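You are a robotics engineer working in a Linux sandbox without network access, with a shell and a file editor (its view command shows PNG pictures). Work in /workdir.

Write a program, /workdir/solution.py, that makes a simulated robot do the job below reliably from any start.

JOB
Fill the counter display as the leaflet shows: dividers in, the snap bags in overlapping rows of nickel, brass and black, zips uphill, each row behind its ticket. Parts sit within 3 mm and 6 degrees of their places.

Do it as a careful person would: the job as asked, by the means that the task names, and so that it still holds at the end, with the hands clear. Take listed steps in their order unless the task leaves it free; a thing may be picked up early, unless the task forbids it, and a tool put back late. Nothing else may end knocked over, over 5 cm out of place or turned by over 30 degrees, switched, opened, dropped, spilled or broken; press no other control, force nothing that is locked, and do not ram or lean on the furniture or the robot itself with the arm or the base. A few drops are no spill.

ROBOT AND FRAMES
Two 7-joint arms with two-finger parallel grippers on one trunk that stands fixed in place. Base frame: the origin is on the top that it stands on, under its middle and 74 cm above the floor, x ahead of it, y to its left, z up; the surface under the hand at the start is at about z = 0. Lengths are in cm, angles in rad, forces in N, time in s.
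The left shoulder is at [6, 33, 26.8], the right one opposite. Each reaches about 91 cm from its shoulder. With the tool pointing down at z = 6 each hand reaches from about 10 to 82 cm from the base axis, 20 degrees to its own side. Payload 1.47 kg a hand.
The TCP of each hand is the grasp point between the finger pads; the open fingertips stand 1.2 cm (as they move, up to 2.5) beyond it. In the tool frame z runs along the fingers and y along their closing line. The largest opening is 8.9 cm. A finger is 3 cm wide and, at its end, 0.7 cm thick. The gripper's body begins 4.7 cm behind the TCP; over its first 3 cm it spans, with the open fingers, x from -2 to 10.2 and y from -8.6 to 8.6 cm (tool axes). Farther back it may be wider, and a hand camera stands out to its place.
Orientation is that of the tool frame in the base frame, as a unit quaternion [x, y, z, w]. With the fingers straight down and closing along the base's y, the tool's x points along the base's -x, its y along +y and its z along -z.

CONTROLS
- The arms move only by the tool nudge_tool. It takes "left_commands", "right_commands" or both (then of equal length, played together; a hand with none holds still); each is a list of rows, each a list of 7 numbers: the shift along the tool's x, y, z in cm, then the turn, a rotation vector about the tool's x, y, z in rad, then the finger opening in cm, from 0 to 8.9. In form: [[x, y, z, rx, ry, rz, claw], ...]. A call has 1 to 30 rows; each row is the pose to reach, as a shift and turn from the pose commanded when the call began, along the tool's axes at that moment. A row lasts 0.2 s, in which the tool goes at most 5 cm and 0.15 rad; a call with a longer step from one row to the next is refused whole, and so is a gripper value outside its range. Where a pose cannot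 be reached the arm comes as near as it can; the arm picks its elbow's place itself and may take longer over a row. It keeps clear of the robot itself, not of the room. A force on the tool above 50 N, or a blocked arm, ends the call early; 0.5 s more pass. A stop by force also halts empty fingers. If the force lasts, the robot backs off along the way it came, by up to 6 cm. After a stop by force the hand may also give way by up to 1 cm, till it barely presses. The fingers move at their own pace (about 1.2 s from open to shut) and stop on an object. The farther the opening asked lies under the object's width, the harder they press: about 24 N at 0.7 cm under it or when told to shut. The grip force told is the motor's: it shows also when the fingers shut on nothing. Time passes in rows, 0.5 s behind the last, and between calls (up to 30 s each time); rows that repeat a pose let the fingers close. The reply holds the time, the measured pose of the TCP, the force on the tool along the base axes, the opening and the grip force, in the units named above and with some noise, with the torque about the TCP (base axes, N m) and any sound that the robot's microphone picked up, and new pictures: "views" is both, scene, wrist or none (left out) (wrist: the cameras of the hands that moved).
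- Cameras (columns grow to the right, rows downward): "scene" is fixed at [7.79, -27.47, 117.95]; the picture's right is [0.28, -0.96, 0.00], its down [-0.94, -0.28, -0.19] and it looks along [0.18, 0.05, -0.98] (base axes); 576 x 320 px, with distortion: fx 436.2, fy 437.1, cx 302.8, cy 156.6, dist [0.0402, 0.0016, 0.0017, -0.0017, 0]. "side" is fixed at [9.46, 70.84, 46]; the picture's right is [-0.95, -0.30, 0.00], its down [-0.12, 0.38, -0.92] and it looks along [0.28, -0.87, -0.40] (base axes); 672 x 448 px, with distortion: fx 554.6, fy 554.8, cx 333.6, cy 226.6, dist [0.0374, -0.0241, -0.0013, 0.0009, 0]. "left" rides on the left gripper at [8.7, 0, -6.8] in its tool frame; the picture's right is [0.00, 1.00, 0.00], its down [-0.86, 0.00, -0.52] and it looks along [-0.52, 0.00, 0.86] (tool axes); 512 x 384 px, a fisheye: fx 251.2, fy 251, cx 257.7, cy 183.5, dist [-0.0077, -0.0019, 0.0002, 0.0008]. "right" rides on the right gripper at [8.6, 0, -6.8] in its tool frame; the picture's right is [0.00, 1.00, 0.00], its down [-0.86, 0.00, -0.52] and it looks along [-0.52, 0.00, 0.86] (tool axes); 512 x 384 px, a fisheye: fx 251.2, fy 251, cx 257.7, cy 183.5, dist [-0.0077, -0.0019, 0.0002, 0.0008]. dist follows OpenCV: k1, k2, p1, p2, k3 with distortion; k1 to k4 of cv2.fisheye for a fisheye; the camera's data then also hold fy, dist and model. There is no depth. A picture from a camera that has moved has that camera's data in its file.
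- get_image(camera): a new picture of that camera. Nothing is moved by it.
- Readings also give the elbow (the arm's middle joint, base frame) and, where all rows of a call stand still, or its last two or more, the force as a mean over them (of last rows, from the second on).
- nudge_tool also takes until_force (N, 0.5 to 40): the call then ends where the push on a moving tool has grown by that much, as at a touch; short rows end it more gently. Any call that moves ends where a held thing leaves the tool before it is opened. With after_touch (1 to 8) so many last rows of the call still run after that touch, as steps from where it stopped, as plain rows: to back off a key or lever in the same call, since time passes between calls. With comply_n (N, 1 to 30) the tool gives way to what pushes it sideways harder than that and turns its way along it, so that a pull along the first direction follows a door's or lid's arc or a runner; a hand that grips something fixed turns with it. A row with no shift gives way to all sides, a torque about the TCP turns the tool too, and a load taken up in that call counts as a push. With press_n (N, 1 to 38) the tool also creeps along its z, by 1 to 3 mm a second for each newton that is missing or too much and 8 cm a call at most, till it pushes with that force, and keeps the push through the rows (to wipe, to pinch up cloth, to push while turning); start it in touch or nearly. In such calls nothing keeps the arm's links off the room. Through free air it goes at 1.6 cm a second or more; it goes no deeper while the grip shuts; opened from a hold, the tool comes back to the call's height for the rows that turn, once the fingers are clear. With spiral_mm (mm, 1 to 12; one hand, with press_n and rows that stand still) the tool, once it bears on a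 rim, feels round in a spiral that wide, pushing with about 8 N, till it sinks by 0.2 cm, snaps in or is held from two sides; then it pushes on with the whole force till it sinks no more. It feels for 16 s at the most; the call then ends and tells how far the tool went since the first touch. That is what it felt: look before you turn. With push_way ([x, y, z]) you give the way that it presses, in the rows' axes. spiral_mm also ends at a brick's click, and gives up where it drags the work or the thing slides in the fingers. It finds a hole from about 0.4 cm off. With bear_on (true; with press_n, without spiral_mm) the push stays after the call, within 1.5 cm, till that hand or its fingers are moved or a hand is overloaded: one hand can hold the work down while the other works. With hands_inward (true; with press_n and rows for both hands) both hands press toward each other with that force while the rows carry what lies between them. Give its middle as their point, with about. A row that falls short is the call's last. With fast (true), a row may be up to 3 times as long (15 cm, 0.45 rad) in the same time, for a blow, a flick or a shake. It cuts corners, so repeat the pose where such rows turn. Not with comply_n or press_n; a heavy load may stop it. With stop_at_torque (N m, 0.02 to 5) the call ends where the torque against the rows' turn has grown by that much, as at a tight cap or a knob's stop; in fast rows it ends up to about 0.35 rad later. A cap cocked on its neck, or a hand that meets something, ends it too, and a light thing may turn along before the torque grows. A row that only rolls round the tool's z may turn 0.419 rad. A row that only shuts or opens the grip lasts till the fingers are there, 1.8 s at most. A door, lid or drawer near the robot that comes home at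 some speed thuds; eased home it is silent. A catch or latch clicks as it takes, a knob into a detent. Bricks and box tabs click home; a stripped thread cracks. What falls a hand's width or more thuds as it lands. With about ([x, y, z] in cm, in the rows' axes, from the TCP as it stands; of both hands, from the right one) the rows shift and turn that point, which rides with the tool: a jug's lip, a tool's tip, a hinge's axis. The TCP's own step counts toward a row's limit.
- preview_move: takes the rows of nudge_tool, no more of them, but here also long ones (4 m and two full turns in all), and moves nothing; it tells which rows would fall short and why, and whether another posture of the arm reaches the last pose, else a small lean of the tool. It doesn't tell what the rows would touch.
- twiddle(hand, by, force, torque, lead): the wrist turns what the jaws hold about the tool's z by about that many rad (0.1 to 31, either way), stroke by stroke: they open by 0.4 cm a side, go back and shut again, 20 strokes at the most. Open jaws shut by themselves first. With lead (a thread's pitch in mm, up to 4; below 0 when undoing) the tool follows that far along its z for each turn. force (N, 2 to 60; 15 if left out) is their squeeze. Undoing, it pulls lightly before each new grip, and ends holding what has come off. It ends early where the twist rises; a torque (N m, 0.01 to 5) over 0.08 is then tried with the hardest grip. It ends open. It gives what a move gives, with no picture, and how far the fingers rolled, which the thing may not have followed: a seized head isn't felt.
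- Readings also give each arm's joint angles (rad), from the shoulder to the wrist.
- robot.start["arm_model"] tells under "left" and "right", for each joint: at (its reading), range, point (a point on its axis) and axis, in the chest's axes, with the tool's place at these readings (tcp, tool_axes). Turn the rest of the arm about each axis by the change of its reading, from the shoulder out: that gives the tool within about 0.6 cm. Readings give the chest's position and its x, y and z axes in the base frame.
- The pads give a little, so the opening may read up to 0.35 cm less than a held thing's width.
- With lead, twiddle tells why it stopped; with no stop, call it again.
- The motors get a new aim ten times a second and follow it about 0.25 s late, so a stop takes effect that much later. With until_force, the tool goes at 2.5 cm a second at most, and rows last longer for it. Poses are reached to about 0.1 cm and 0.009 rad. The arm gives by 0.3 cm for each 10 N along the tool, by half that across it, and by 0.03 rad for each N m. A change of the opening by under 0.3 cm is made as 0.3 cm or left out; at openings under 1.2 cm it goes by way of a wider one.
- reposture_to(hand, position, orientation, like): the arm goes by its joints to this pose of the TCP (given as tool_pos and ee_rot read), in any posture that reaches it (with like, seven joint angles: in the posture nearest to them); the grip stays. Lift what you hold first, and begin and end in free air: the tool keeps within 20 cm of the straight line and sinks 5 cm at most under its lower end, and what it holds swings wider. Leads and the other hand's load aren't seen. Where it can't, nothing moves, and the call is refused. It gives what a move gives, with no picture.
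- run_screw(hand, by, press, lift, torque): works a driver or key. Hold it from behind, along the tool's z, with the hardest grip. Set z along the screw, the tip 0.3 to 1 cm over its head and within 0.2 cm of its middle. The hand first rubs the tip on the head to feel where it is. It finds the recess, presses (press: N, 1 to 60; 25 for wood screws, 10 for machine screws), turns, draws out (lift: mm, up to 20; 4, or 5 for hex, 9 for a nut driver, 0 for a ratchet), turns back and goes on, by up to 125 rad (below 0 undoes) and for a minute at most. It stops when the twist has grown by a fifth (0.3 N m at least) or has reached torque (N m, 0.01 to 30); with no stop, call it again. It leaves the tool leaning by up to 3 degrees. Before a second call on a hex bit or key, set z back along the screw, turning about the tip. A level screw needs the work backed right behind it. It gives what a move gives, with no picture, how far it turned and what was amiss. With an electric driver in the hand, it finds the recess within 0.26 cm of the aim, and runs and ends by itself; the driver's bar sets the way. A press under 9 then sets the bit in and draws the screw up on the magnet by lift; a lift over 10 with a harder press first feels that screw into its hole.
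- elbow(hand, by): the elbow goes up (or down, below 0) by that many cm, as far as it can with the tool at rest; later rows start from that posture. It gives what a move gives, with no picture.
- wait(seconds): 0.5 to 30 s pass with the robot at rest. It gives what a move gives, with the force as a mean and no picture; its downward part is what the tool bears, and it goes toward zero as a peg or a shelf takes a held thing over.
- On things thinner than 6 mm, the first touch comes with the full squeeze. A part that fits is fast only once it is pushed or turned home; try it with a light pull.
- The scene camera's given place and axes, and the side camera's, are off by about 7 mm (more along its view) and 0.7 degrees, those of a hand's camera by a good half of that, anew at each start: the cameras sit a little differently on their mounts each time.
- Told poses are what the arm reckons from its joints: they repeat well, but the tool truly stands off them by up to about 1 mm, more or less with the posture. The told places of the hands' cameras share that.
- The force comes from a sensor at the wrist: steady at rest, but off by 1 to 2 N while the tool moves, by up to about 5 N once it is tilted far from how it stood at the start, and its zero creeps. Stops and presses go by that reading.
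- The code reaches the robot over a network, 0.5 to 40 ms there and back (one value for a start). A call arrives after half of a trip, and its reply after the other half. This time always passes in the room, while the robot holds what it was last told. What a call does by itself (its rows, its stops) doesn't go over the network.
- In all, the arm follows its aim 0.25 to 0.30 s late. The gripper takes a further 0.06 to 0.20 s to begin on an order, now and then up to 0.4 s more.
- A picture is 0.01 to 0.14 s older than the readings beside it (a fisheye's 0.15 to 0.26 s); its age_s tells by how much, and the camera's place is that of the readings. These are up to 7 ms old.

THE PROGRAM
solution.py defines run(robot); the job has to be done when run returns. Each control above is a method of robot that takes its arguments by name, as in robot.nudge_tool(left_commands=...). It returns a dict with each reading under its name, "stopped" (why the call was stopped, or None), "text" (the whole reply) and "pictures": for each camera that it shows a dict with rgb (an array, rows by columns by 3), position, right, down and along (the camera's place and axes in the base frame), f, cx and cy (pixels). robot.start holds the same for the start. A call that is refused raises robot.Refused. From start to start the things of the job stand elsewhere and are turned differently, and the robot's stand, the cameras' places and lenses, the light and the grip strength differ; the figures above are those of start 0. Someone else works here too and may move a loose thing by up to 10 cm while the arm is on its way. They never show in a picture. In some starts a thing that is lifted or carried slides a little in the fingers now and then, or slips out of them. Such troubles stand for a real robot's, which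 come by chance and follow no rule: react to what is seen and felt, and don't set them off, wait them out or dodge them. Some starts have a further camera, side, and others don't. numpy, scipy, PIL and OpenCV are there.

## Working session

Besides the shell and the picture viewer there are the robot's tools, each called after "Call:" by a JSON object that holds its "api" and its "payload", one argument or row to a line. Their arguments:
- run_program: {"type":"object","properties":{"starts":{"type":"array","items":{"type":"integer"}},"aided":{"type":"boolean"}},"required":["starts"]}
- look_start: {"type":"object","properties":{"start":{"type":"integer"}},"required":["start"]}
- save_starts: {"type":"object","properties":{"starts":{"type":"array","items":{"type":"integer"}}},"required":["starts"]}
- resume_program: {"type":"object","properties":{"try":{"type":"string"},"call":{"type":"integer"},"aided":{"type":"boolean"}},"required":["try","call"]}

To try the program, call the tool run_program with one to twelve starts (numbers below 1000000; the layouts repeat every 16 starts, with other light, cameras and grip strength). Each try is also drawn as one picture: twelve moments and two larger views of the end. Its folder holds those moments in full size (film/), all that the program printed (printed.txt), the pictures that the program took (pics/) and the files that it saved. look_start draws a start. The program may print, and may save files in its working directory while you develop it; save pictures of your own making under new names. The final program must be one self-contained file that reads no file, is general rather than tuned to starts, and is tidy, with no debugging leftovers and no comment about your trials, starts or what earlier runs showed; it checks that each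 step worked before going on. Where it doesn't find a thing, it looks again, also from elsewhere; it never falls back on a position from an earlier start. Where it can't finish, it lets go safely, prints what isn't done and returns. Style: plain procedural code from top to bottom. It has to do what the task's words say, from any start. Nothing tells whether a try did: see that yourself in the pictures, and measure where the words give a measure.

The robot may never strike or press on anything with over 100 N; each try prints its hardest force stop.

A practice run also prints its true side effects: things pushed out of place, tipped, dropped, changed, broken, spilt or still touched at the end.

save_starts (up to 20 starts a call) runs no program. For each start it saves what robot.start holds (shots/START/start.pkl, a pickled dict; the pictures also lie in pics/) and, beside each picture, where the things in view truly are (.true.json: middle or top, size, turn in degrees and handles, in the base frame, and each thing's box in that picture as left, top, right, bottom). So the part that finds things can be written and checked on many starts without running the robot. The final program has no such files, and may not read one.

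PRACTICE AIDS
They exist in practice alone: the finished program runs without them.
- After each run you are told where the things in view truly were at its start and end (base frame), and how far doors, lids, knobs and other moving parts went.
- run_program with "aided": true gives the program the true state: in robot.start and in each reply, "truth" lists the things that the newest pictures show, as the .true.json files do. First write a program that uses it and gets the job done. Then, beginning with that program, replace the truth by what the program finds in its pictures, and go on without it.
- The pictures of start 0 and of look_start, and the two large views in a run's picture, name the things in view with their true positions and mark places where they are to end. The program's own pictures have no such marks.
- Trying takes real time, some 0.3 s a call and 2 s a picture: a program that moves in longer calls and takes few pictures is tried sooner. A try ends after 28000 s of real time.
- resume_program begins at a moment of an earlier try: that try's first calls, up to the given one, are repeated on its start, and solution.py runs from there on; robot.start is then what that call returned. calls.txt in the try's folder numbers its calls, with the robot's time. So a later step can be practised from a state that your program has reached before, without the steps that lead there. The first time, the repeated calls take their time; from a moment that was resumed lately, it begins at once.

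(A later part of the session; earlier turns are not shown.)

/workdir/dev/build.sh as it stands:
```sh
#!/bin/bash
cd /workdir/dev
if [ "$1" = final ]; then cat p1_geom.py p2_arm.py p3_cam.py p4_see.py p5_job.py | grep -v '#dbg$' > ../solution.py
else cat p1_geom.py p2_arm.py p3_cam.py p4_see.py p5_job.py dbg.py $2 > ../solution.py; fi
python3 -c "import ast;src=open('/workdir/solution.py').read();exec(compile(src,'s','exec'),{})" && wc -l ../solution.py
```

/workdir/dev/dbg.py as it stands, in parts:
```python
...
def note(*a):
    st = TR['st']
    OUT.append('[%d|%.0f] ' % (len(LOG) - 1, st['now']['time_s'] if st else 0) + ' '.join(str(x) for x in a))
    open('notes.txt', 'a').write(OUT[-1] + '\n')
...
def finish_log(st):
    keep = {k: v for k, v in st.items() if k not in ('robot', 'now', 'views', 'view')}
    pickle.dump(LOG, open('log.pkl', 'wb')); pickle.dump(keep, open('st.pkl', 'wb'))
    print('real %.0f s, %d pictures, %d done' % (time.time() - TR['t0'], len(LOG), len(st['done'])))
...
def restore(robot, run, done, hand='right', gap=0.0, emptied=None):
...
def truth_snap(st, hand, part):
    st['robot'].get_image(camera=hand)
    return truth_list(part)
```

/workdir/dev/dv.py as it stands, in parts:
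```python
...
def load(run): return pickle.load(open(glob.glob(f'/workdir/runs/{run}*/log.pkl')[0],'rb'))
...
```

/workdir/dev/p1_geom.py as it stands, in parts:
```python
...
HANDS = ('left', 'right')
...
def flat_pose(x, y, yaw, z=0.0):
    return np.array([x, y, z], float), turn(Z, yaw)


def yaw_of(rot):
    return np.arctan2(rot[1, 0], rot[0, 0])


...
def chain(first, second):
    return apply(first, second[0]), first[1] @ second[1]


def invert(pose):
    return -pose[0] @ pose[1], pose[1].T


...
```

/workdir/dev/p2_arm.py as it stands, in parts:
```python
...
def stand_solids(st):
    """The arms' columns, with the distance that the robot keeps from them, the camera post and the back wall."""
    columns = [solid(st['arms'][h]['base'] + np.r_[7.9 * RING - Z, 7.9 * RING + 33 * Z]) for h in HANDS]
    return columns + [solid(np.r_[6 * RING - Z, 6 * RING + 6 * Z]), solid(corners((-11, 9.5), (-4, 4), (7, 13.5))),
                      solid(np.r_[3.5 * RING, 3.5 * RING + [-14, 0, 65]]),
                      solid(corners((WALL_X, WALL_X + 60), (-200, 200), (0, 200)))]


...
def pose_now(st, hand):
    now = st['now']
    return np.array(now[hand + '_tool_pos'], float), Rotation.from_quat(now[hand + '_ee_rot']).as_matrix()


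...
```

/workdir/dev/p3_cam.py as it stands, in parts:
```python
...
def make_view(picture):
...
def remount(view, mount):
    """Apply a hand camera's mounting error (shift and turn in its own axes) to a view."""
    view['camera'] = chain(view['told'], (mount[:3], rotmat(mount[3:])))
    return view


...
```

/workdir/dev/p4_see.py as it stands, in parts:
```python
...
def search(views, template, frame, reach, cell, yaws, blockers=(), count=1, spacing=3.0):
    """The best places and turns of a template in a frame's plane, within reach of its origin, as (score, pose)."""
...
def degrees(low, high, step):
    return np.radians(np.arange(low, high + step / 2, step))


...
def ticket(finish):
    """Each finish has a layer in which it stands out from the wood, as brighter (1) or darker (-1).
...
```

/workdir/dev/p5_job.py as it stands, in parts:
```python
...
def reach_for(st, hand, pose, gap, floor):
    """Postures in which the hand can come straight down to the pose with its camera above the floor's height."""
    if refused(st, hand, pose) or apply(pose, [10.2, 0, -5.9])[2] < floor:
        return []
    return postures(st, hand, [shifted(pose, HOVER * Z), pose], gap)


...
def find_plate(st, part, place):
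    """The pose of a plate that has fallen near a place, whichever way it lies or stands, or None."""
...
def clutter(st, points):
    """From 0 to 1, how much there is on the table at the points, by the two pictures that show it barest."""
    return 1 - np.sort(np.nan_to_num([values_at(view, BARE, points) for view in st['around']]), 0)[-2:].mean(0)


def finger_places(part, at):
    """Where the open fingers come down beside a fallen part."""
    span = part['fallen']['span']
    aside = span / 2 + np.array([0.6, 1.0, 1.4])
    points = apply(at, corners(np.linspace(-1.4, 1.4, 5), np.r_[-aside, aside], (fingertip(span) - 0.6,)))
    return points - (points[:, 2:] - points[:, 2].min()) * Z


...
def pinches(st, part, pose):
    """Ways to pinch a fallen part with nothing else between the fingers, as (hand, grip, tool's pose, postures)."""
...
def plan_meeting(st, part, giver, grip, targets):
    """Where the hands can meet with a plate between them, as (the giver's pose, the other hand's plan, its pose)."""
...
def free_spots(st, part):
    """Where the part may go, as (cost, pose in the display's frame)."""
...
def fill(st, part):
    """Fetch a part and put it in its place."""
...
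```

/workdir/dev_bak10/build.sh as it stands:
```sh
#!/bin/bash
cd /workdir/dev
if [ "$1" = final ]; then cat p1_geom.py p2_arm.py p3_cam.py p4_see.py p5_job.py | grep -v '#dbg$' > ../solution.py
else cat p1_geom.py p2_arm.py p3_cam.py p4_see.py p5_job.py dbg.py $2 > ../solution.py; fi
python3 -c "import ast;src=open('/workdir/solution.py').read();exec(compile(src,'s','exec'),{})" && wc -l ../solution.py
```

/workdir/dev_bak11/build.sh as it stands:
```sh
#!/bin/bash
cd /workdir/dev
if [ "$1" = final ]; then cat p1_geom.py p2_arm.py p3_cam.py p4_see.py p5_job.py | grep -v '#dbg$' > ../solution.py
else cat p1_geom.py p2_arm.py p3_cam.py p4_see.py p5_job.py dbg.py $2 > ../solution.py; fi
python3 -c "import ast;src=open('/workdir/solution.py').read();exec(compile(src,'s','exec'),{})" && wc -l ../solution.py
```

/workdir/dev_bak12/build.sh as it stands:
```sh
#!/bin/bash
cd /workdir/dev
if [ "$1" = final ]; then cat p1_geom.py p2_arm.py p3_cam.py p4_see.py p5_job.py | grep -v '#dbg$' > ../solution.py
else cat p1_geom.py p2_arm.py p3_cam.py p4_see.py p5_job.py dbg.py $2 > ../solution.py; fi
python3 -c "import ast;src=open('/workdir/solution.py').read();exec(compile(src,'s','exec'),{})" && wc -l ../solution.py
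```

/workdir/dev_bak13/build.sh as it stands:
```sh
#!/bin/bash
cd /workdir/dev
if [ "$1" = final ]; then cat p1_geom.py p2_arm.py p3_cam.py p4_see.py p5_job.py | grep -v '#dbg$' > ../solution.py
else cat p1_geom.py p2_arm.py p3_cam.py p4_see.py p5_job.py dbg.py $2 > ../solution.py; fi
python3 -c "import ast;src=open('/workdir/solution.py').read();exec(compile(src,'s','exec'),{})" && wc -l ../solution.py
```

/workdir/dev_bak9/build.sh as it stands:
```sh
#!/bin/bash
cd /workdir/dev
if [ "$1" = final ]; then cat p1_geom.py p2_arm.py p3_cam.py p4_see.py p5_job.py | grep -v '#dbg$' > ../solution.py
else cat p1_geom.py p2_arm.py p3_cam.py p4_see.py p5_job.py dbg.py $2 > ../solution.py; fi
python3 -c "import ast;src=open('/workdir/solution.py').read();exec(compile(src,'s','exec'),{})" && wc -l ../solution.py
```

View /workdir/v/a.png

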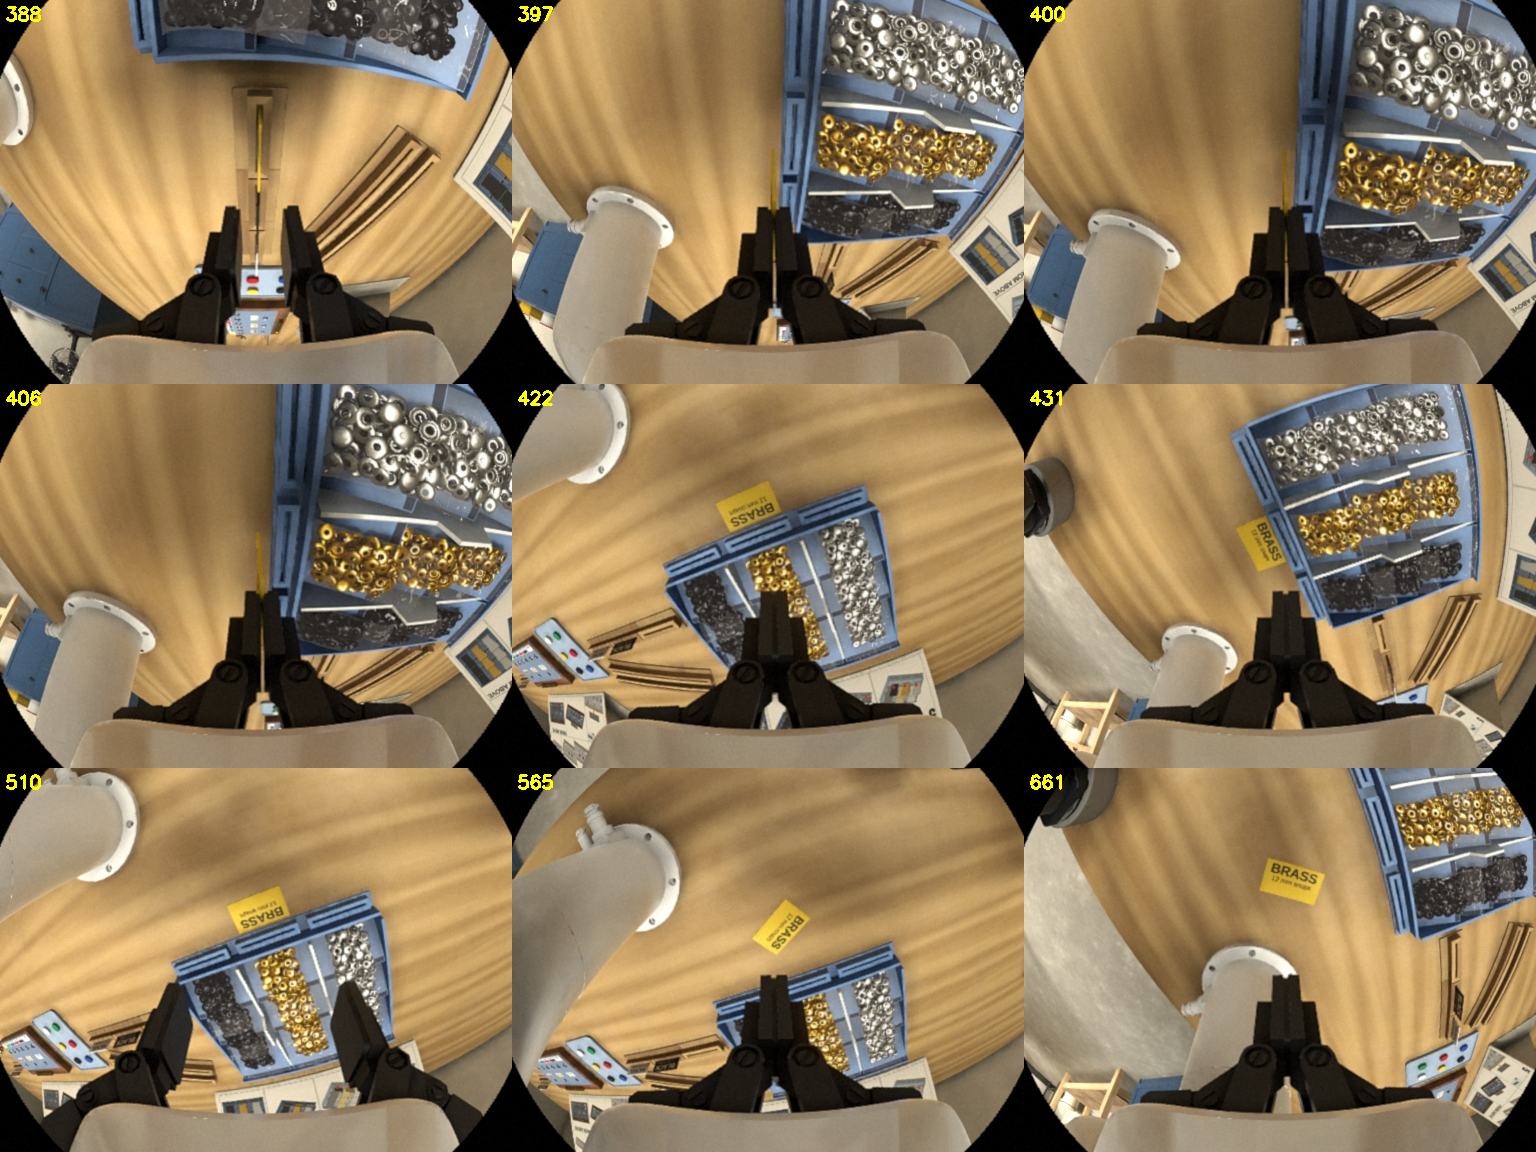

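```bash
cd /workdir/dev; ./build.sh dev
```

```text
1974 ../solution.py
```

Call:
{"api": "run_program", "payload": {
  "starts": [200],
  "aided": true
}}

```text
start 200: the program ran to its end; ended at 695 s after 526 calls; force stops 0; side effects: none; picture: runs/047_start200/film.png
truly, at the start (base frame, cm): counter display middle [36.7, -20.9, 2.3], turned -91.0 degrees; nickel snap bag middle [18.3, -1.3, 0.9], turned -85.0 degrees; nickel snap bag middle [40.8, 8.6, 0.9], turned -74.0 degrees; nickel snap bag middle [18.6, -57.1, 0.9], turned -85.0 degrees; brass snap bag middle [14.1, 18.1, 0.9], turned -65.0 degrees; brass snap bag middle [37.5, -2.7, 0.9], turned -85.0 degrees; brass snap bag middle [17.8, -30.7, 0.9], turned -91.0 degrees; black snap bag middle [25.5, 10.3, 0.9], turned -96.0 degrees; black snap bag middle [43.3, 19.3, 0.9], turned -114.0 degrees; black snap bag middle [24.4, -48.3, 0.9], turned -117.0 degrees; row divider middle [43.3, -49.6, 2.7], turned -23.0 degrees; row divider middle [46.7, -51.0, 2.7], turned -23.0 degrees; nickel ticket middle [33.5, -55.8, 2.2], turned -90.0 degrees; brass ticket middle [33.5, -40.2, 2.2], turned -90.0 degrees; black ticket middle [33.5, -48.0, 2.2], turned -90.0 degrees; counter display leaflet middle [66.8, -24.2, 13.3], turned -92.0 degrees
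truly, at the end (base frame, cm): counter display middle [36.7, -21.3, 2.3], turned -89.0 degrees; nickel snap bag middle [37.4, -13.1, 3.2], turned -89.0 degrees; nickel snap bag middle [43.2, -13.0, 3.2], turned -89.0 degrees; nickel snap bag middle [31.6, -13.0, 3.2], turned -89.0 degrees; brass snap bag middle [37.5, -21.3, 3.2], turned -89.0 degrees; brass snap bag middle [43.2, -21.2, 3.2], turned -89.0 degrees; brass snap bag middle [31.7, -21.3, 3.2], turned -89.0 degrees; black snap bag middle [31.7, -29.5, 3.2], turned -89.0 degrees; black snap bag middle [43.3, -29.5, 3.2], turned -89.0 degrees; black snap bag middle [37.5, -29.5, 3.2], turned -89.0 degrees; row divider middle [37.6, -25.4, 2.9], turned 90.0 degrees; row divider middle [37.6, -17.2, 2.9], turned 90.0 degrees; nickel ticket middle [26.1, -13.1, 2.4], turned -89.0 degrees; brass ticket middle [26.2, -21.3, 2.4], turned -89.0 degrees; black ticket middle [26.2, -29.5, 2.4], turned -89.0 degrees; white snap cap middle [27.8, -72.6, 0.9], turned -90.0 degrees
real 1271 s, 78 pictures, 14 done
```

```bash
cd /workdir; grep -v 'plate?' runs/047_start200/notes.txt | awk '/guesses brass ticket/{p=1} p' | cut -c1-190 | head -70; sed -n '340,385p' runs/046_start200/calls.txt | tr '\n' ';'
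```

```text
[60|547] guesses brass ticket ['0.68 (34,-40)', '0.51 (29,25)', '0.47 (44,25)', '0.45 (34,-43)']
[61|551]   plate 1.00 11 [ 33.51 -40.15  -0.02] err [-0.05  0.01] 1.4
[61|551] brass ticket at [ 33.51 -40.15   0.00] plan right [ 0.25  0.00 -0.97] [-0.06 -0.52  0.00  2.87 -0.35  0.81 -1.41]
[62|556]   plate 1.00 5 [ 33.49 -40.15  -0.00] err [-0.05 -0.01] 0.8
[62|561]   gripped 0.2 19.8 [0.1, 0.2, 0.9]
[63|566]   held 0.00 0 [0.00 0.00 0.00] [0.00 0.00 0.00] 0.2 TRUE [ 0.03 -0.01  0.05] tilt 0
[63|566]   display 1.00 [ 36.80 -20.83   0.08] -90.87
[64|569]   held 0.00 0 [0.00 0.00 0.00] [0.00 0.00 0.00] 0.2 TRUE [-0.04 -0.02  0.03] tilt 0
[64|569]   display 0.89 [ 36.77 -20.66   0.11] -90.11
[64|572]   lower short 0.97 [0.3, -0.6, 0.6]
[64|580]   lower short 0.76 [0.3, -0.1, 2.3]
[64|582]   lower short 0.76 [0.1, -0.4, 2.5]
[64|582]   stands high by -0.04
[65|585]   display 0.89 [ 36.70 -20.70   0.10] -90.28
[65|585]   TRUE [ -0.15 -10.50   2.40] yaw -1 tilt 0
[65|585] guesses black ticket []
[66|588]   plate 1.00 11 [ 33.77 -47.85  -0.01] err [-0.15  0.27] 0.1
[67|592]   plate 0.82 9 [ 33.60 -47.98  -0.02] err [-0.02  0.10] -1.7
[67|592] black ticket at [ 33.60 -47.98   0.00] plan right [ 0.48 -0.00 -0.88] [-0.15 -0.43  0.00  2.84 -0.72  0.81  1.97]
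[68|598]   plate 1.00 5 [ 33.72 -47.97   0.00] err [-0.03  0.22] 1.0
[68|604]   gripped 0.2 19.5 [0.6, 0.3, 0.5]
[69|609]   held 1.00 4 [ 0.02  0.01 -0.00] [-0.00  0.00  0.34] 0.2 TRUE [-0.04 -0.05 -0.01] tilt 0
[69|609]   display 1.00 [ 36.74 -20.71   0.01] -90.41
[70|612]   held 1.00 4 [ 0.05  0.03 -0.00] [-0.01  0.00 -0.19] 0.2 TRUE [ 0.04  0.03 -0.21] tilt 3
[70|612]   display 1.00 [ 36.72 -20.66   0.01] -90.38
[70|615]   lower short 1.26 [0.6, 0.3, 1.1]
[70|616]   lower short 1.26 [0.4, 0.6, 0.7]
[70|616] STOP nudge_tool stopped in row 2 (right hand): it sank and bears again, or is held from two sides; the commanded pose is now the measured one
[70|616]   spiral [ 0.10 -0.06 -1.00] 3.699999999999932
[70|627]   lower short 0.77 [0.1, -0.2, 3.0]
[70|628]   lower short 0.75 [0.4, -0.1, 3.6]
[70|628]   stands high by -0.05
[71|631]   display 0.97 [ 36.69 -20.73   0.02] -90.47
[71|631]   TRUE [  8.09 -10.53   2.40] yaw -1 tilt 0
[71|631] guesses nickel ticket ['0.51 (34,-56)']
[72|636]   plate 0.82 9 [ 33.43 -55.68  -0.01] err [-0.13  0.13] 1.5
[73|638]   plate 0.82 9 [ 33.34 -55.79  -0.00] err [-0.01  0.04] 1.0
[73|638] nickel ticket at [ 33.34 -55.79   0.00] plan right [ 0.00  0.00 -1.00] [-0.69 -0.21  0.00  2.61  0.00  0.74  0.90]
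[74|642]   plate 1.00 5 [ 33.35 -55.79  -0.00] err [-0.01  0.05] 1.1
[74|648]   gripped 0.2 19.7 [-0.4, 0.7, 0.5]
[75|654]   held 0.00 0 [0.00 0.00 0.00] [0.00 0.00 0.00] 0.2 TRUE [-0.05  0.02 -0.30] tilt 0
[75|654]   display 1.00 [ 36.85 -20.83   0.08] -90.44
[76|656]   held 0.00 0 [0.00 0.00 0.00] [0.00 0.00 0.00] 0.2 TRUE [-0.03  0.11 -0.37] tilt 0
[76|656]   display 1.00 [ 36.82 -20.79   0.06] -90.42
[76|659]   lower short 1.46 [-0.2, -0.3, 1.0]
[76|660]   lower short 1.44 [-0.2, 0.1, 0.4]
[76|660]   spiral [-0.27 -0.70 -1.03] 17.899999999999977
[76|685]   lower short 0.74 [-0.2, 0.0, 1.6]
[76|686]   lower short 0.74 [0.1, -0.2, 1.6]
[76|686]   stands high by -0.06
[77|689]   display 0.86 [ 36.80 -21.23   0.07] -88.78
[77|689]   TRUE [ -8.42 -10.42   2.40] yaw -0 tilt 0
[77|689]   route 2 [-1.35 -0.10  0.00  1.86  0.00  1.38  1.79]
340 461.5 s preview_move;341 462.6 s wait;342 462.6 s get_image;343 467.0 s nudge_tool;344 468.1 s nudge_tool;345 469.3 s nudge_tool;346 470.4 s nudge_tool;347 472.1 s reposture_to;348 472.1 s preview_move;349 473.1 s wait;350 473.1 s get_image;351 474.3 s nudge_tool;352 475.3 s wait;353 475.3 s get_image;354 477.2 s nudge_tool;355 478.2 s nudge_tool;356 479.6 s nudge_tool;357 480.3 s nudge_tool;358 481.3 s wait;359 481.3 s get_image;360 483.3 s nudge_tool;361 484.3 s nudge_tool;362 485.8 s nudge_tool;363 486.8 s nudge_tool;364 496.8 s nudge_tool;365 497.7 s nudge_tool;366 498.9 s nudge_tool;367 500.2 s nudge_tool;368 501.4 s nudge_tool;369 502.1 s nudge_tool;370 503.9 s nudge_tool;371 505.1 s nudge_tool;372 507.4 s reposture_to;373 508.4 s wait;374 508.4 s get_image;375 513.3 s reposture_to;376 514.3 s wait;377 514.3 s get_image;378 516.0 s reposture_to;379 517.0 s wait;380 517.0 s get_image;381 519.4 s reposture_to;382 520.4 s wait;383 520.4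 s get_image;384 525.6 s reposture_to;385 528.9 s reposture_to;
```

```bash
cd /workdir/dev; sed -n '1,21p;44,120p' dbg.py | cut -c1-230; ls x_*.py; cat x_rec.py | cut -c1-200; cat dv.py
```

```text
import pickle, time
np.set_printoptions(suppress=True, linewidth=220, precision=2, floatmode='fixed')
LOG = []; TR = {'last': [], 'all': {}, 'st': None}; OUT = []
def note(*a):
    st = TR['st']
    OUT.append('[%d|%.0f] ' % (len(LOG) - 1, st['now']['time_s'] if st else 0) + ' '.join(str(x) for x in a))
    open('notes.txt', 'a').write(OUT[-1] + '\n')
def truth_pose(t):
    return flat_pose(*t['centre'][:2], np.radians(t['yaw']), t['centre'][2])
def _match(part):
    key = {'divider': 'row divider', 'bag': '%s snap bag' % part['finish'], 'ticket': '%s ticket' % part['finish']}[part['kind']]
    return [t for t in TR['last'] if t['name'] == key]
def truth_error(part, pose):
    T = _match(part)
    if not T: return ''
    t = min(T, key=lambda t: apart(t['centre'], pose[0])); P = truth_pose(t)
    if part['kind'] == 'divider': P = turned(P, np.pi / 2)
    d = chain(invert(P), pose)
    return 'err %s %.1f' % (d[0][:2], np.degrees(wrap(yaw_of(d[1]), np.pi)))
            for l in r.get('text', '').split('\n'):
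                if ('short' in l and name != 'preview_move') or 'sound' in l.lower() or 'hear' in l.lower(): note('TEXT', l[:200])
            if name == 'get_image' and 'truth' in r: TR['last'] = r['truth']
            return r
        setattr(robot, name, g)
    for n in ('nudge_tool', 'reposture_to', 'get_image', 'wait', 'preview_move'): wrapm(n)
_snap = snap
def snap(st, hand):
    v = _snap(st, hand)
    LOG.append(dict(view={k: x for k, x in v.items()}, truth=TR['last'], told_tool=pose_now(st, hand), t=st['now']['time_s'], joints=joints_now(st, hand), display=st.get('display')))
    return v
def finish_log(st):
    keep = {k: v for k, v in st.items() if k not in ('robot', 'now', 'views', 'view')}
    pickle.dump(LOG, open('log.pkl', 'wb')); pickle.dump(keep, open('st.pkl', 'wb'))
    print('real %.0f s, %d pictures, %d done' % (time.time() - TR['t0'], len(LOG), len(st['done'])))
def after_slip(st, part):
    hand = st['working']
    note('SLIP', part['name'], 'tool', pose_now(st, hand)[0], 'lifts', len(st['emptied']))
    st['robot'].wait(seconds=1.0)
    for cam in ('scene', hand):
        r = st['robot'].get_image(camera=cam)
        note('   after', cam, [(t['name'], t['centre'], t['yaw'], t['tilt']) for t in r.get('truth', []) if part['name'].split()[-1] in t['name'] and (part['finish'] or '') in t['name']])
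def restore(robot, run, done, hand='right', gap=0.0, emptied=None):
    st = pickle.load(open('/workdir/runs/%s/st.pkl' % run, 'rb')); L = pickle.load(open('/workdir/runs/%s/log.pkl' % run, 'rb'))
    fresh = lambda p: divider() if p['kind'] == 'divider' else ticket(p['finish']) if p['kind'] == 'ticket' else bag(p['finish'])
    st.update(robot=robot, now=robot.start, load=None, refused=[], falls=[], working=hand, done=[(fresh(p), s) for p, s in st['done'][:done]],
              emptied=[(fresh(p), s) for p, s in st['emptied'][:done if emptied is None else emptied]])
    st['aim'] = {h: pose_now(st, h) for h in HANDS}; st['gap'][hand] = gap; st['stand'] = stand_solids(st)
    st['display'] = [e for e in L if e['t'] <= robot.start['time_s'] + 6][-1]['display']
    st['views'] = [remount({k: v for k, v in e['view'].items() if k != 'layers'}, st['mount'][e['view']['hand']]) for e in L[:7]]
    watch(st)
    return st
def truth_list(part):
    return [(t['centre'], t['yaw'], t['tilt']) for t in _match(part)]
def truth_snap(st, hand, part):
    st['robot'].get_image(camera=hand)
    return truth_list(part)
x_case.py
x_data.py
x_drop.py
x_pinch.py
x_rec.py
x_tmp.py
# dev harness: drop parts on purpose (in motion), let the program recover
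_lift = lift
DROP = {'on': False}
def lift(st, hand):
    if not DROP['on']: return _lift(st, hand)
    DROP['on'] = False
    rng = DROP['rng']; shut = st['gap'][hand]; robot = st['robot']
    _lift(st, hand); here = st['aim'][hand]
    way = (st['display'][0] - here[0]) * [1, 1, 0]
    far = rng.choice(FAR)
    if far:
        goal = shifted(here, way * far + [rng.normal() * 2, rng.normal() * 2, 2])
        if can_slide(st, hand, goal): slide(st, hand, goal)
        here = st['aim'][hand]
    way = turn(Z, rng.normal() * 0.5) @ way / np.linalg.norm(way)
    step, k = rng.uniform(1.0, 3.0), rng.integers(1, 4); n = k + 3
    if far: step /= 3
    goal = here[0] + way * step * n + Z * rng.uniform(0, 1), turn(Z, rng.uniform(-0.09, 0.09) * n * min(1, step / 1.5)) @ here[1]
    rows, _ = rows_to(st, hand, goal, step * 1.01)
    for r in rows[min(k, len(rows) - 1):]: r[6] = shut + 1.5
    note('DROP', st['load']['name'], far, step, k, len(rows))
    st['now'] = robot.nudge_tool(**{hand + '_commands': rows}); st['aim'][hand] = pose_now(st, hand)
    st['now'] = robot.nudge_tool(**{hand + '_commands': [[0, 0, 0, 0, 0, 0, shut + 1.5]]})
    settle(st, hand, robot.nudge_tool(**{hand + '_commands': [[0, 0, 0, 0, 0, 0, shut]]}), pose_now(st, hand))
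def go(st, part, spots, drop=True):
    DROP['on'] = drop
    try:
        fill(st, part, spots); note('RECOVERED', part['name'], part['failures']) if drop else 0
    except Setback as reason: note('GAVE UP', reason)
def run(robot):
    st = begin(robot); watch(st)
    DROP['rng'] = rng = np.random.default_rng(int(abs(robot.start['pictures']['scene']['position'][0] * 1000 + robot.start['left_tool_pos'][1] * 77)))
    try:
        survey(st)
        if MODE == 'plates':
            go(st, divider(), divider_spots(st)); go(st, divider(), divider_spots(st), False)
            for finish in ("brass", "black", "nickel"): go(st, ticket(str(finish)), ticket_spots(str(finish)))
        else:
            for _ in range(2): go(st, divider(), divider_spots(st), False)
            chosen = rng.permutation(9)[:3]
            for k, (tier, finish) in enumerate((t, f) for t in (2, 1, 0) for f in FINISHES):
                if k <= chosen.max(): go(st, bag(finish, tier), [(0, bag_spot(finish, tier))], k in chosen)
    except Setback as reason: note('GAVE UP', reason)
    finally:
        finish_log(st)
MOST_FAILURES = 8
import pickle,sys,glob,os,time
for f in ('p1_geom','p2_arm','p3_cam','p4_see','p5_job'):
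    if os.path.exists(f'/workdir/dev/{f}.py'): exec(compile(open(f'/workdir/dev/{f}.py').read(),f,'exec'))
def note(*a): print(*a)
def truth_error(*a): return ""
truth_in_display=truth_held=truth_error
from cam import save,tile,up
np.set_printoptions(suppress=True,linewidth=200,precision=3)
def load(run): return pickle.load(open(glob.glob(f'/workdir/runs/{run}*/log.pkl')[0],'rb'))
def rect(view,pose,xr,yr,res):
    a=np.arange(xr[0],xr[1],res); b=np.arange(yr[1],yr[0],-res)
    P=apply(pose,np.stack(np.broadcast_arrays(a[None,:],b[:,None],0.0),-1))
    m=project(view,P).astype(np.float32)
    return cv2.remap(view['rgb'],m[...,0],m[...,1],cv2.INTER_CUBIC)
def label(im,t,col=(255,255,0)):
    im=np.ascontiguousarray(im).copy(); cv2.putText(im,str(t),(3,12),0,0.4,col,1); return im
```

```bash
cd /workdir/dev; cat > t_map.py <<'E'
from dv import *
st=pickle.load(open('/workdir/runs/047_start200/st.pkl','rb')); st['refused']=[]; st['stand']=stand_solids(st); st['partner']=[]
print(st['arms']['right']['base'],st['arms']['left']['base'],len(st['tall']))
part=ticket('brass'); part['failures']=0
targets=free_spots(st,part)
t=time.time()
for giver in HANDS:
    for _,grip in part['fallen']['pinches']:
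        m=plan_meeting(st,part,giver,grip,targets); print(giver,bool(m),time.time()-t)
print('rows x, cols y; per cell: count of 8 yaws reachable by R/L')
for x in (10,14,18,22,26,32,40,48):
    row=''
    for y in (-56,-48,-40,-32,-24,-16,-8,0,8,16):
        n={h:sum(any(reach_for(st,h,chain(flat_pose(x,y,a*np.pi/4,0.12),g),7.4,5.6) for _,g in part['fallen']['pinches']) for a in range(8)) for h in HANDS}
        row+=' %d/%d'%(n['right'],n['left'])
    print(x,row,flush=True)
E
timeout 560 python t_map.py
```

```text
[  5.99 -33.02   0.  ] [ 5.99 32.98  0.  ] 3
left True 0.1796424388885498
left True 0.34427404403686523
right True 0.418196439743042
right True 0.49741053581237793
rows x, cols y; per cell: count of 8 yaws reachable by R/L
10  7/0 4/0 0/0 0/0 0/0 6/5 1/1 0/0 1/1 5/5
14  6/0 6/0 1/0 0/0 3/0 6/6 5/3 3/3 3/4 6/6
18  7/0 6/0 4/1 3/0 4/3 6/6 8/6 5/5 6/8 6/6
22  8/0 7/1 6/1 5/2 6/5 7/7 8/8 8/8 8/8 6/6
26  8/0 7/1 6/2 7/2 6/4 8/7 8/8 8/8 8/8 6/7
32  8/0 8/1 8/1 8/3 8/4 8/8 8/8 8/8 8/8 7/7
40  8/0 8/0 8/2 8/4 8/5 8/7 8/8 8/8 8/8 6/7
48  8/0 8/0 8/2 8/3 8/4 8/5 8/7 8/8 7/8 5/7
```

```bash
cd /workdir; sed -n '398,720p' runs/046_start200/calls.txt | awk '{c=substr($4,1,1); if($4=="get_image") printf "[%s %s]\n",$1,$2; else printf "%s",c}' | tr '\n' ' '
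```

```text
rrnrrpnprprrpnpnpnpnpnpnprpnpnpnrrw[433 588.0] rw[436 593.9] rw[439 596.5] rw[442 599.9] rprrw[448 610.8] rw[451 616.7] rw[454 619.3] rw[457 622.7] nrpnnnnrpnpnpnpnpnw[477 651.2] rrw[481 656.9] rw[484 659.5] rrpnrpnpnw[495 670.3] rpnnnnrpnprrrw[510 697.9] rrw[514 703.5] rrrprrrprrrprrrprw[533 735.3] rrrpnw[540 743.3] rnrrnrprprrprrrrrpnw[561 786.4] rrw[565 792.9] rrrw[570 798.3] rrw[574 802.1] rrrrprppnpnpnpnpppnw[595 818.3] rrw[599 825.3] rrw[603 830.0] rrw[607 833.8] rrrprprrrrprrrprrw[626 872.4] rrw[630 882.1] rrw[634 886.6] rrw[638 890.4] rrpnnnnrw[648 909.4] rrrrpnw[656 918.2] rrw[660 924.0] rw[663 926.5] rpnnnnrw[672 946.7] pnpnpnpnw[682 951.9] rw[685 956.9] rw[688 959.5] rrpnnnnrrw[699 984.3] rw[702 987.4] rw[705 993.5] rw[708 996.1] rrpnnnnrw[718 1022.6] rw
```

```bash
cd /workdir/dev; cat > x_res.py <<'E'
_guesses = guesses
def guesses(st, part, spot):
    if part['name'] == 'brass ticket':
        st['dropped'] = flat_pose(*st['aim']['right'][0][:2], 0)
        yield st['dropped']
    yield from _guesses(st, part, spot)
MOST_FAILURES = 12
def run(robot):
    st = restore(robot, '047_start200', 11, 'right', 0.0, 12)
    note('truth', truth_snap(st, 'right', ticket('brass')), pose_now(st, 'right')[0], st['calibrated'])
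    try: fill(st, ticket('brass'))
    except Setback as reason: note('GAVE UP', reason)
    note('tall', len(st['tall']), st['hands'])
    finish_log(st)
E
./build.sh dev x_res.py
```

```text
1988 ../solution.py
```

Call:
{"api": "resume_program", "payload": {
  "try": "046_start200",
  "call": 371,
  "aided": true
}}

```text
start 200: the program ran to its end; ended at 1269 s after 525 calls; force stops 0; side effects: none; picture: runs/048_start200/film.png
truly, at the start (base frame, cm): counter display middle [36.7, -20.9, 2.3], turned -91.0 degrees; nickel snap bag middle [18.3, -1.3, 0.9], turned -85.0 degrees; nickel snap bag middle [40.8, 8.6, 0.9], turned -74.0 degrees; nickel snap bag middle [18.6, -57.1, 0.9], turned -85.0 degrees; brass snap bag middle [14.1, 18.1, 0.9], turned -65.0 degrees; brass snap bag middle [37.5, -2.7, 0.9], turned -85.0 degrees; brass snap bag middle [17.8, -30.7, 0.9], turned -91.0 degrees; black snap bag middle [25.5, 10.3, 0.9], turned -96.0 degrees; black snap bag middle [43.3, 19.3, 0.9], turned -114.0 degrees; black snap bag middle [24.4, -48.3, 0.9], turned -117.0 degrees; row divider middle [43.3, -49.6, 2.7], turned -23.0 degrees; row divider middle [46.7, -51.0, 2.7], turned -23.0 degrees; nickel ticket middle [33.5, -55.8, 2.2], turned -90.0 degrees; brass ticket middle [33.5, -40.2, 2.2], turned -90.0 degrees; black ticket middle [33.5, -48.0, 2.2], turned -90.0 degrees; counter display leaflet middle [66.8, -24.2, 13.3], turned -92.0 degrees
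truly, at the end (base frame, cm): counter display middle [36.8, -20.9, 2.3], turned -91.0 degrees; nickel snap bag middle [37.7, -12.7, 3.2], turned -91.0 degrees; nickel snap bag middle [43.5, -12.7, 3.2], turned -91.0 degrees; nickel snap bag middle [31.9, -12.6, 3.2], turned -91.0 degrees; brass snap bag middle [37.5, -20.9, 3.2], turned -91.0 degrees; brass snap bag middle [43.3, -21.0, 3.2], turned -91.0 degrees; brass snap bag middle [31.7, -20.8, 3.2], turned -91.0 degrees; black snap bag middle [37.3, -29.2, 3.2], turned -91.0 degrees; black snap bag middle [43.1, -29.3, 3.2], turned -91.0 degrees; black snap bag middle [31.5, -29.0, 3.2], turned -91.0 degrees; row divider middle [37.7, -16.8, 2.9], turned 89.0 degrees; row divider middle [37.6, -25.0, 2.9], turned 89.0 degrees; nickel ticket middle [33.6, -55.8, 2.2], turned -89.0 degrees; brass ticket middle [26.3, -20.7, 2.4], turned -91.0 degrees; black ticket middle [33.5, -48.0, 2.2], turned -89.0 degrees; divider rest middle [44.9, -50.3, 0.8], turned -112.0 degrees
real 1152 s, 156 pictures, 11 done
```

```bash
cd /workdir; grep -v 'plate?' runs/048_start200/notes.txt | grep -v '  route' | cut -c1-175 | awk '/REFUSED/{r++; next} {if(r) print "   (" r " refusals)"; r=0; print}' | head -120
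```

```text
[-1|511] truth [([26.3, -20.7, 2.4], -91.0, 0)] [ 26.29 -19.68  10.84] ['right']
[4|532] guesses brass ticket ['0.68 (34,-40)', '0.57 (29,25)', '0.53 (44,25)', '0.42 (34,-43)', '0.42 (47,26)']
[5|536]   plate 0.64 7 [ 35.21 -39.31   0.00] err [18.45  9.24] 2.4
[5|536]   plate 0.18 2 [ 35.79 -42.47  -0.00] err [21.60  9.87] 13.3
[5|536]   plate 0.00 0 [ 21.89 -48.80   0.00] err [28.17 -3.92] -59.0
[9|551]   fallen [ 36.46 -20.56   2.61] up [ 0.20 -0.96 -0.19] normal [-0.27 -0.24  0.93] [([26.3, -20.7, 2.4], -91.0, 0)]
[14|576]   plate 0.00 0 [28.33 26.03  0.00] err [-46.76   1.21] -49.0
[14|576]   plate 0.00 0 [33.26 25.60  0.00] err [-46.41   6.15] -51.0
[14|576]   plate 0.00 0 [37.42 25.74  0.00] err [-46.62  10.30] 52.0
[18|596]   plate 0.00 0 [46.72 31.59  0.00] err [-52.64  19.50] 10.5
[18|596]   plate 0.00 0 [47.09 27.81  0.00] err [-48.86  19.94] 17.5
[18|596]   plate 0.27 3 [31.14 24.29 -0.00] err [-45.06   4.06] 83.1
[22|624]   plate 0.55 6 [ 35.22 -40.05   0.00] err [19.19  9.25] 2.2
[22|624]   plate 0.55 6 [ 36.17 -47.56  -0.00] err [26.68 10.33] 2.5
[22|624]   plate 0.00 0 [ 21.81 -33.50   0.00] err [12.87 -4.27] 65.5
[26|638]   fallen [ 36.34 -20.68   2.69] up [ 0.14 -0.97 -0.18] normal [-0.35 -0.22  0.91] [([26.3, -20.7, 2.4], -91.0, 0)]
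[31|663]   plate 0.00 0 [28.26 26.10  0.00] err [-46.83   1.15] -50.5
[31|663]   plate 0.00 0 [36.55 25.79 -0.00] err [-46.66   9.43] 55.7
[31|663]   plate 0.00 0 [45.77 26.24  0.00] err [-47.28  18.65] -53.5
[35|681]   plate 0.00 0 [46.72 31.59  0.00] err [-52.64  19.50] 10.5
[35|681]   plate 0.00 0 [47.13 28.64  0.00] err [-49.70  19.96] 17.5
[35|681]   plate 0.27 3 [31.24 24.27 -0.00] err [-45.05   4.15] 83.1
[39|707] sweep (0, 0) ['0.87 (46,-41)', '0.75 (49,-41)']
[40|711]   plate 0.55 6 [ 36.67 -40.83  -0.00] err [19.95 10.72] 2.7
[40|711]   plate 0.45 5 [ 47.51 -43.23   0.00] err [22.16 21.60] -20.4
[40|711]   plate 0.36 4 [ 36.72 -43.82  -0.00] err [22.94 10.82] 1.5
[45|732]   plate 0.55 6 [ 46.80 -45.29   0.00] err [24.23 20.92] -20.2
[45|732]   plate 0.64 7 [ 45.51 -48.63  -0.00] err [27.59 19.69] -20.2
[45|732]   plate 0.00 0 [ 57.84 -52.01   0.00] err [30.75 32.08] 43.0
[49|747]   fallen [ 34.15 -41.51   1.55] up [-0.70  0.67 -0.23] normal [-0.55 -0.31  0.77] [([26.3, -20.7, 2.4], -91.0, 0)]
[53|766]   fallen [ 42.43 -22.92   4.73] up [0.19 0.07 0.98] normal [-0.63  0.78  0.07] [([26.3, -20.7, 2.4], -91.0, 0)]
[53|766] brass ticket at [ 42.01 -23.07   2.60] plan right [ 0.25  0.00 -0.97] [ 0.33  0.20  0.00  2.02 -0.09  1.37 -0.32]
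[54|773]   plate 0.40 2 [ 41.90 -22.92   2.61] err [ 1.95 15.63] -53.0
[54|773] SETBACK the brass ticket is no longer where it was
[60|798] sweep (4, 28) ['0.62 (28,26)', '0.52 (45,25)', '0.44 (31,24)']
[61|801]   plate 0.00 0 [28.29 25.93  0.00] err [-46.65   1.18] -64.5
[61|801]   plate 0.25 2 [39.64 25.17 -0.00] err [-46.10  12.54] 82.8
[61|801]   plate 0.38 3 [32.11 25.52 -0.00] err [-46.32   5.01] 67.1
[65|821]   plate 0.00 0 [47.10 27.80  0.00] err [-48.86  19.95] 16.0
[65|821]   plate 0.00 0 [47.01 31.38  0.00] err [-52.43  19.79] 1.0
[65|821]   plate 0.00 0 [30.67 24.20  0.00] err [-44.97   3.59] 76.5
[71|869] sweep (4, -28) ['0.81 (34,-40)', '0.42 (34,-43)']
[72|873]   plate 0.55 6 [ 35.19 -40.12   0.00] err [19.26  9.23] 2.6
[72|873]   plate 0.00 0 [ 35.68 -44.18  -0.00] err [23.32  9.79] 12.6
[72|873]   plate 0.45 5 [ 35.38 -48.27   0.00] err [27.41  9.56] 2.0
[77|893]   plate 0.18 2 [ 35.74 -43.50  -0.00] err [22.63  9.84] 17.8
[77|893]   plate 0.64 7 [ 34.99 -39.30   0.00] err [18.44  9.02] 2.9
[81|908]   fallen [ 42.55 -22.18   3.88] up [0.13 0.06 0.99] normal [-0.56  0.83  0.02] [([26.3, -20.7, 2.4], -91.0, 0)]
[86|932] sweep (-14, 36) ['0.69 (30,26)', '0.64 (46,26)', '0.61 (27,31)', '0.52 (27,28)', '0.51 (41,26)']
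[87|938]   plate 0.00 0 [27.72 25.69  0.00] err [-46.41   0.61] 28.0
[87|938]   plate 0.27 3 [30.39 23.77  0.00] err [-44.53   3.32] 76.1
[87|938]   plate 0.00 0 [45.68 25.27  0.00] err [-46.30  18.58] -54.5
   (6 refusals)
[91|964]   plate 0.43 3 [46.68 31.09  0.00] err [-52.14  19.48] -13.6
[91|964]   plate 0.00 0 [47.29 27.89  0.00] err [-48.95  20.13] 20.0
[91|964]   plate 0.00 0 [31.51 24.35  0.00] err [-45.14   4.42] 84.5
[97|1012] sweep (-14, -36) ['0.45 (38,-57)', '0.44 (42,-57)']
[98|1015]   plate 0.45 5 [ 38.65 -55.26  -0.00] err [34.34 12.95] -20.3
[98|1015]   plate 0.64 7 [ 41.32 -56.88  -0.00] err [35.91 15.65] -20.8
[98|1015]   plate 0.00 0 [ 32.13 -53.59   0.00] err [32.78  6.40] -8.5
[103|1033]   plate 0.64 7 [ 42.49 -56.96  -0.00] err [35.97 16.82] -20.0
[103|1033]   plate 0.36 4 [ 36.48 -49.39  -0.00] err [28.51 10.68] 2.3
[103|1033]   plate 0.55 6 [ 37.23 -42.76  -0.01] err [21.87 11.32] 2.8
[108|1052] sweep (18, -34) ['0.84 (35,-41)', '0.61 (35,-49)', '0.56 (35,-44)', '0.51 (46,-54)', '0.47 (35,-52)']
[109|1056]   plate 0.64 7 [ 35.39 -39.46   0.00] err [18.60  9.42] 2.4
[109|1056]   plate 0.18 2 [ 35.87 -43.16  -0.00] err [22.29  9.96] 13.1
[109|1056]   plate 0.55 6 [ 36.52 -53.13  -0.01] err [32.25 10.78] 2.4
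[113|1070]   fallen [ 42.16 -23.11   4.58] up [0.18 0.30 0.94] normal [-0.78  0.63 -0.06] [([26.3, -20.7, 2.4], -91.0, 0)]
[118|1092]   plate 0.00 0 [ 36.01 -45.73  -0.00] err [24.85 10.14] 14.4
[118|1092]   plate 0.55 6 [ 36.46 -54.20  -0.00] err [33.32 10.74] 2.3
[118|1092]   plate 0.55 6 [ 35.35 -41.14  -0.00] err [20.28  9.41] 2.2
[123|1110] sweep (18, 30) ['0.67 (47,29)', '0.59 (29,25)', '0.52 (45,26)', '0.47 (40,26)', '0.45 (32,25)']
[124|1114]   plate 0.45 5 [42.56 25.77  0.00] err [-46.74  15.44] 82.1
[124|1114]   plate 0.00 0 [46.58 25.75  0.00] err [-46.79  19.46] -75.0
[124|1114]   plate 0.00 0 [38.90 25.33  0.00] err [-46.24  11.79] 83.0
[129|1152]   plate 0.00 0 [28.33 25.92  0.00] err [-46.65   1.22] -58.5
[129|1152]   plate 0.00 0 [37.57 25.83  0.00] err [-46.72  10.46] -56.0
[129|1152]   plate 0.38 3 [32.86 26.21  0.01] err [-47.01   5.74] 54.5
[133|1172] sweep (-16, 0) ['0.49 (45,-41)', '0.46 (47,-45)', '0.46 (32,-41)', '0.44 (43,-44)']
[134|1176]   plate 0.36 4 [ 36.52 -43.86  -0.00] err [22.98 10.62] 1.2
[134|1176]   plate 0.67 4 [ 36.46 -41.81  -0.00] err [20.93 10.52] 4.0
[134|1176]   plate 0.55 6 [ 35.69 -48.78   0.00] err [27.92  9.88] 2.0
[139|1195]   plate 0.73 8 [ 47.92 -43.07  -0.00] err [21.99 22.00] -20.5
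[139|1195] brass ticket at [ 47.92 -43.07   0.00] plan right [ 0.25  0.00 -0.97] [-0.11  0.08  0.00  2.27 -0.31  0.88 -1.09]
[140|1199]   plate 0.00 0 [ 47.92 -43.07   0.00] err [21.99 22.00] -20.5
[140|1199] SETBACK the brass ticket is no longer where it was
[144|1214]   fallen [ 42.34 -23.69   5.09] up [-0.49 -0.29 -0.82] normal [-0.67  0.73  0.14] [([26.3, -20.7, 2.4], -91.0, 0)]
[149|1236]   plate 0.73 8 [ 48.09 -42.88  -0.00] err [21.79 22.17] -20.4
[149|1236] brass ticket at [ 48.09 -42.88   0.00] plan right [ 0.25  0.00 -0.97] [-0.10  0.08  0.00  2.27 -0.31  0.88 -1.09]
[150|1240]   plate 0.00 0 [ 48.09 -42.88   0.00] err [21.79 22.17] -20.4
[150|1246]   missed 0.0
[150|1249] SETBACK the fingers missed the brass ticket
[155|1270]   plate 0.45 5 [ 47.99 -43.34  -0.00] err [22.26 22.08] -20.3
[155|1270]   plate 0.55 6 [ 51.00 -43.92   0.00] err [22.78 25.10] -20.0
[155|1270]   plate 0.55 6 [ 46.25 -47.74  -0.00] err [26.69 20.41] -20.9
[155|1270] GAVE UP no brass ticket can be found and brought to its place
[155|1270] tall 3 ('left', 'right')
```

```bash
cd /workdir; python - <<'E'
import glob,re,numpy as np
rows=[]
for f in sorted(glob.glob('runs/0[234]*_start*/notes.txt')):
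    if int(f[5:8])<22: continue
    L=open(f).read().split('\n')
    for i,l in enumerate(L):
        m=re.search(r'spiral \[([^\]]*)\] ([\d.]+)',l)
        if m:
            s=[float(x) for x in re.findall(r'-?[\d.]+',m.group(1))]
            sh=[float(re.search(r'short (-?[\d.]+)',k).group(1)) for k in L[max(0,i-4):i] if 'lower short' in k]
            nxt=[k for k in L[i+1:i+9] if 'stands high' in k or 'insert failed' in k or 'SETBACK' in k][:1]
            rows.append((-s[2],np.hypot(*s[:2]),float(m.group(2)),sh[-1] if sh else np.nan,nxt[0].split('] ',1)[1].strip() if nxt else '',f[5:-10]))
print(len(rows))
a=np.array([r[:4] for r in rows]); print('sink',np.percentile(a[:,0],[0,2,10,50,90,98,100]).round(2),'short',np.nanpercentile(a[:,3],[0,2,10,50,90,98,100]).round(2),'long',(a[:,2]>15).sum())
for r in rows:
    if not(0.8<r[0]<1.2) or 'stands high' not in r[4] or abs(float(r[4].split()[-1]))>0.3: print('%.2f side %.2f t %.0f short %.2f'%r[:4],r[4],r[5])
print('side of long',np.percentile(a[a[:,2]>15,1],[0,50,100]),'short ones',np.percentile(a[a[:,2]<15,1],[0,50,90,100]))
n=sum(open(f).read().count('ticket at') for f in glob.glob('runs/0[234]*_start*/notes.txt') if int(f[5:8])>=22); print('ticket picks',n)
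E
grep -h 'stands high\|fallen over' runs/0[34]*_start*/notes.txt | grep -c 'fallen over'; grep -l 'fallen over' runs/0[234]*_start*/notes.txt
```

```text
95
sink [0.95 0.96 0.99 1.04 1.11 1.17 1.33] short [0.57 0.73 0.86 1.01 1.22 1.49 1.6 ] long 14
1.29 side 0.28 t 7 short 1.23 stands high by -0.03 044_start189
1.33 side 0.37 t 8 short 1.53 stands high by -0.05 044_start192
0.96 side 0.44 t 18 short 0.97 stands high by -0.80 045_start108
side of long [0.19646883 0.59887478 1.34480482] short ones [0.01414214 0.11661904 0.26832816 0.39849718]
ticket picks 303
2
runs/045_start108/notes.txt
runs/045_start61/notes.txt
```

```bash
cd /workdir/dev; cat > t_off.py <<'E'
from dv import *
import json
st=pickle.load(open('/workdir/runs/047_start200/st.pkl','rb')); st['refused']=[]; st['stand']=stand_solids(st); st['partner']=[]
st['display']=flat_pose(36.8,-20.9,np.radians(-90.8)); st['done']=st['done'][:11]
def view_of(n,gap=0.0):
    f=glob.glob('/workdir/runs/046_start200/pics/%d_*.json'%n)[0]; j=json.load(open(f)); hand=f.split('_')[-1][:-5]
    j['rgb']=cv2.imread(f[:-4]+'png')[...,::-1]; v=make_view(j)
    v.update(hand=hand,gap=gap,tool=chain(v['told'],invert(st['lens'][hand]))); return remount(v,st['mount'][hand])
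part=ticket('brass'); part['failures']=5; part['missed']=False
targets=free_spots(st,part)
_note=note
def note(*a):
    if 'plate?' not in a[0]: _note(*a)
def truth_list(p): return ''
for ns,place,gap in (((422,425,428,431),(26,-20),0),((510,513,516,519),(24,-20),7.2),((565,569,572,590),(17,-20),0),((692,696,701,705),(16,-20),0),((807,819,823,826),(18,-16),0),((835,853,856,859),(15,-10),0),((890,893,896,899),(18,-8),0),((910,913,916,919),(11,-5),0),((1042,1045,1048,1051),(19,-4),0)):
    views=[view_of(n,gap) for n in ns]
    def all_round(st,p): return views
    pose=find_plate(st,part,np.array([*place,0.]))
    if not pose: print(ns,'not found'); continue
    cr=[clutter(st,finger_places(part,chain(pose,g))).mean().round(2) for _,g in part['fallen']['pinches']]
    rf={h:[len(reach_for(st,h,chain(pose,g),7.4,5.6)) for _,g in part['fallen']['pinches']] for h in HANDS}
    print(ns,'yaw %.0f'%np.degrees(yaw_of(pose[1])),'crowded',cr,rf,[w[0] for w in pinches(st,part,pose)],flush=True)
E
timeout 570 python t_off.py 2>&1 | cut -c1-200
```

```text
Traceback (most recent call last):
  File "/workdir/dev/t_off.py", line 18, in <module>
    pose=find_plate(st,part,np.array([*place,0.]))
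  File "p5_job", line 519, in find_plate
  File "p5_job", line 505, in all_round
  File "p3_cam", line 83, in look
  File "p2_arm", line 153, in gap_now
KeyError: 'now'
```

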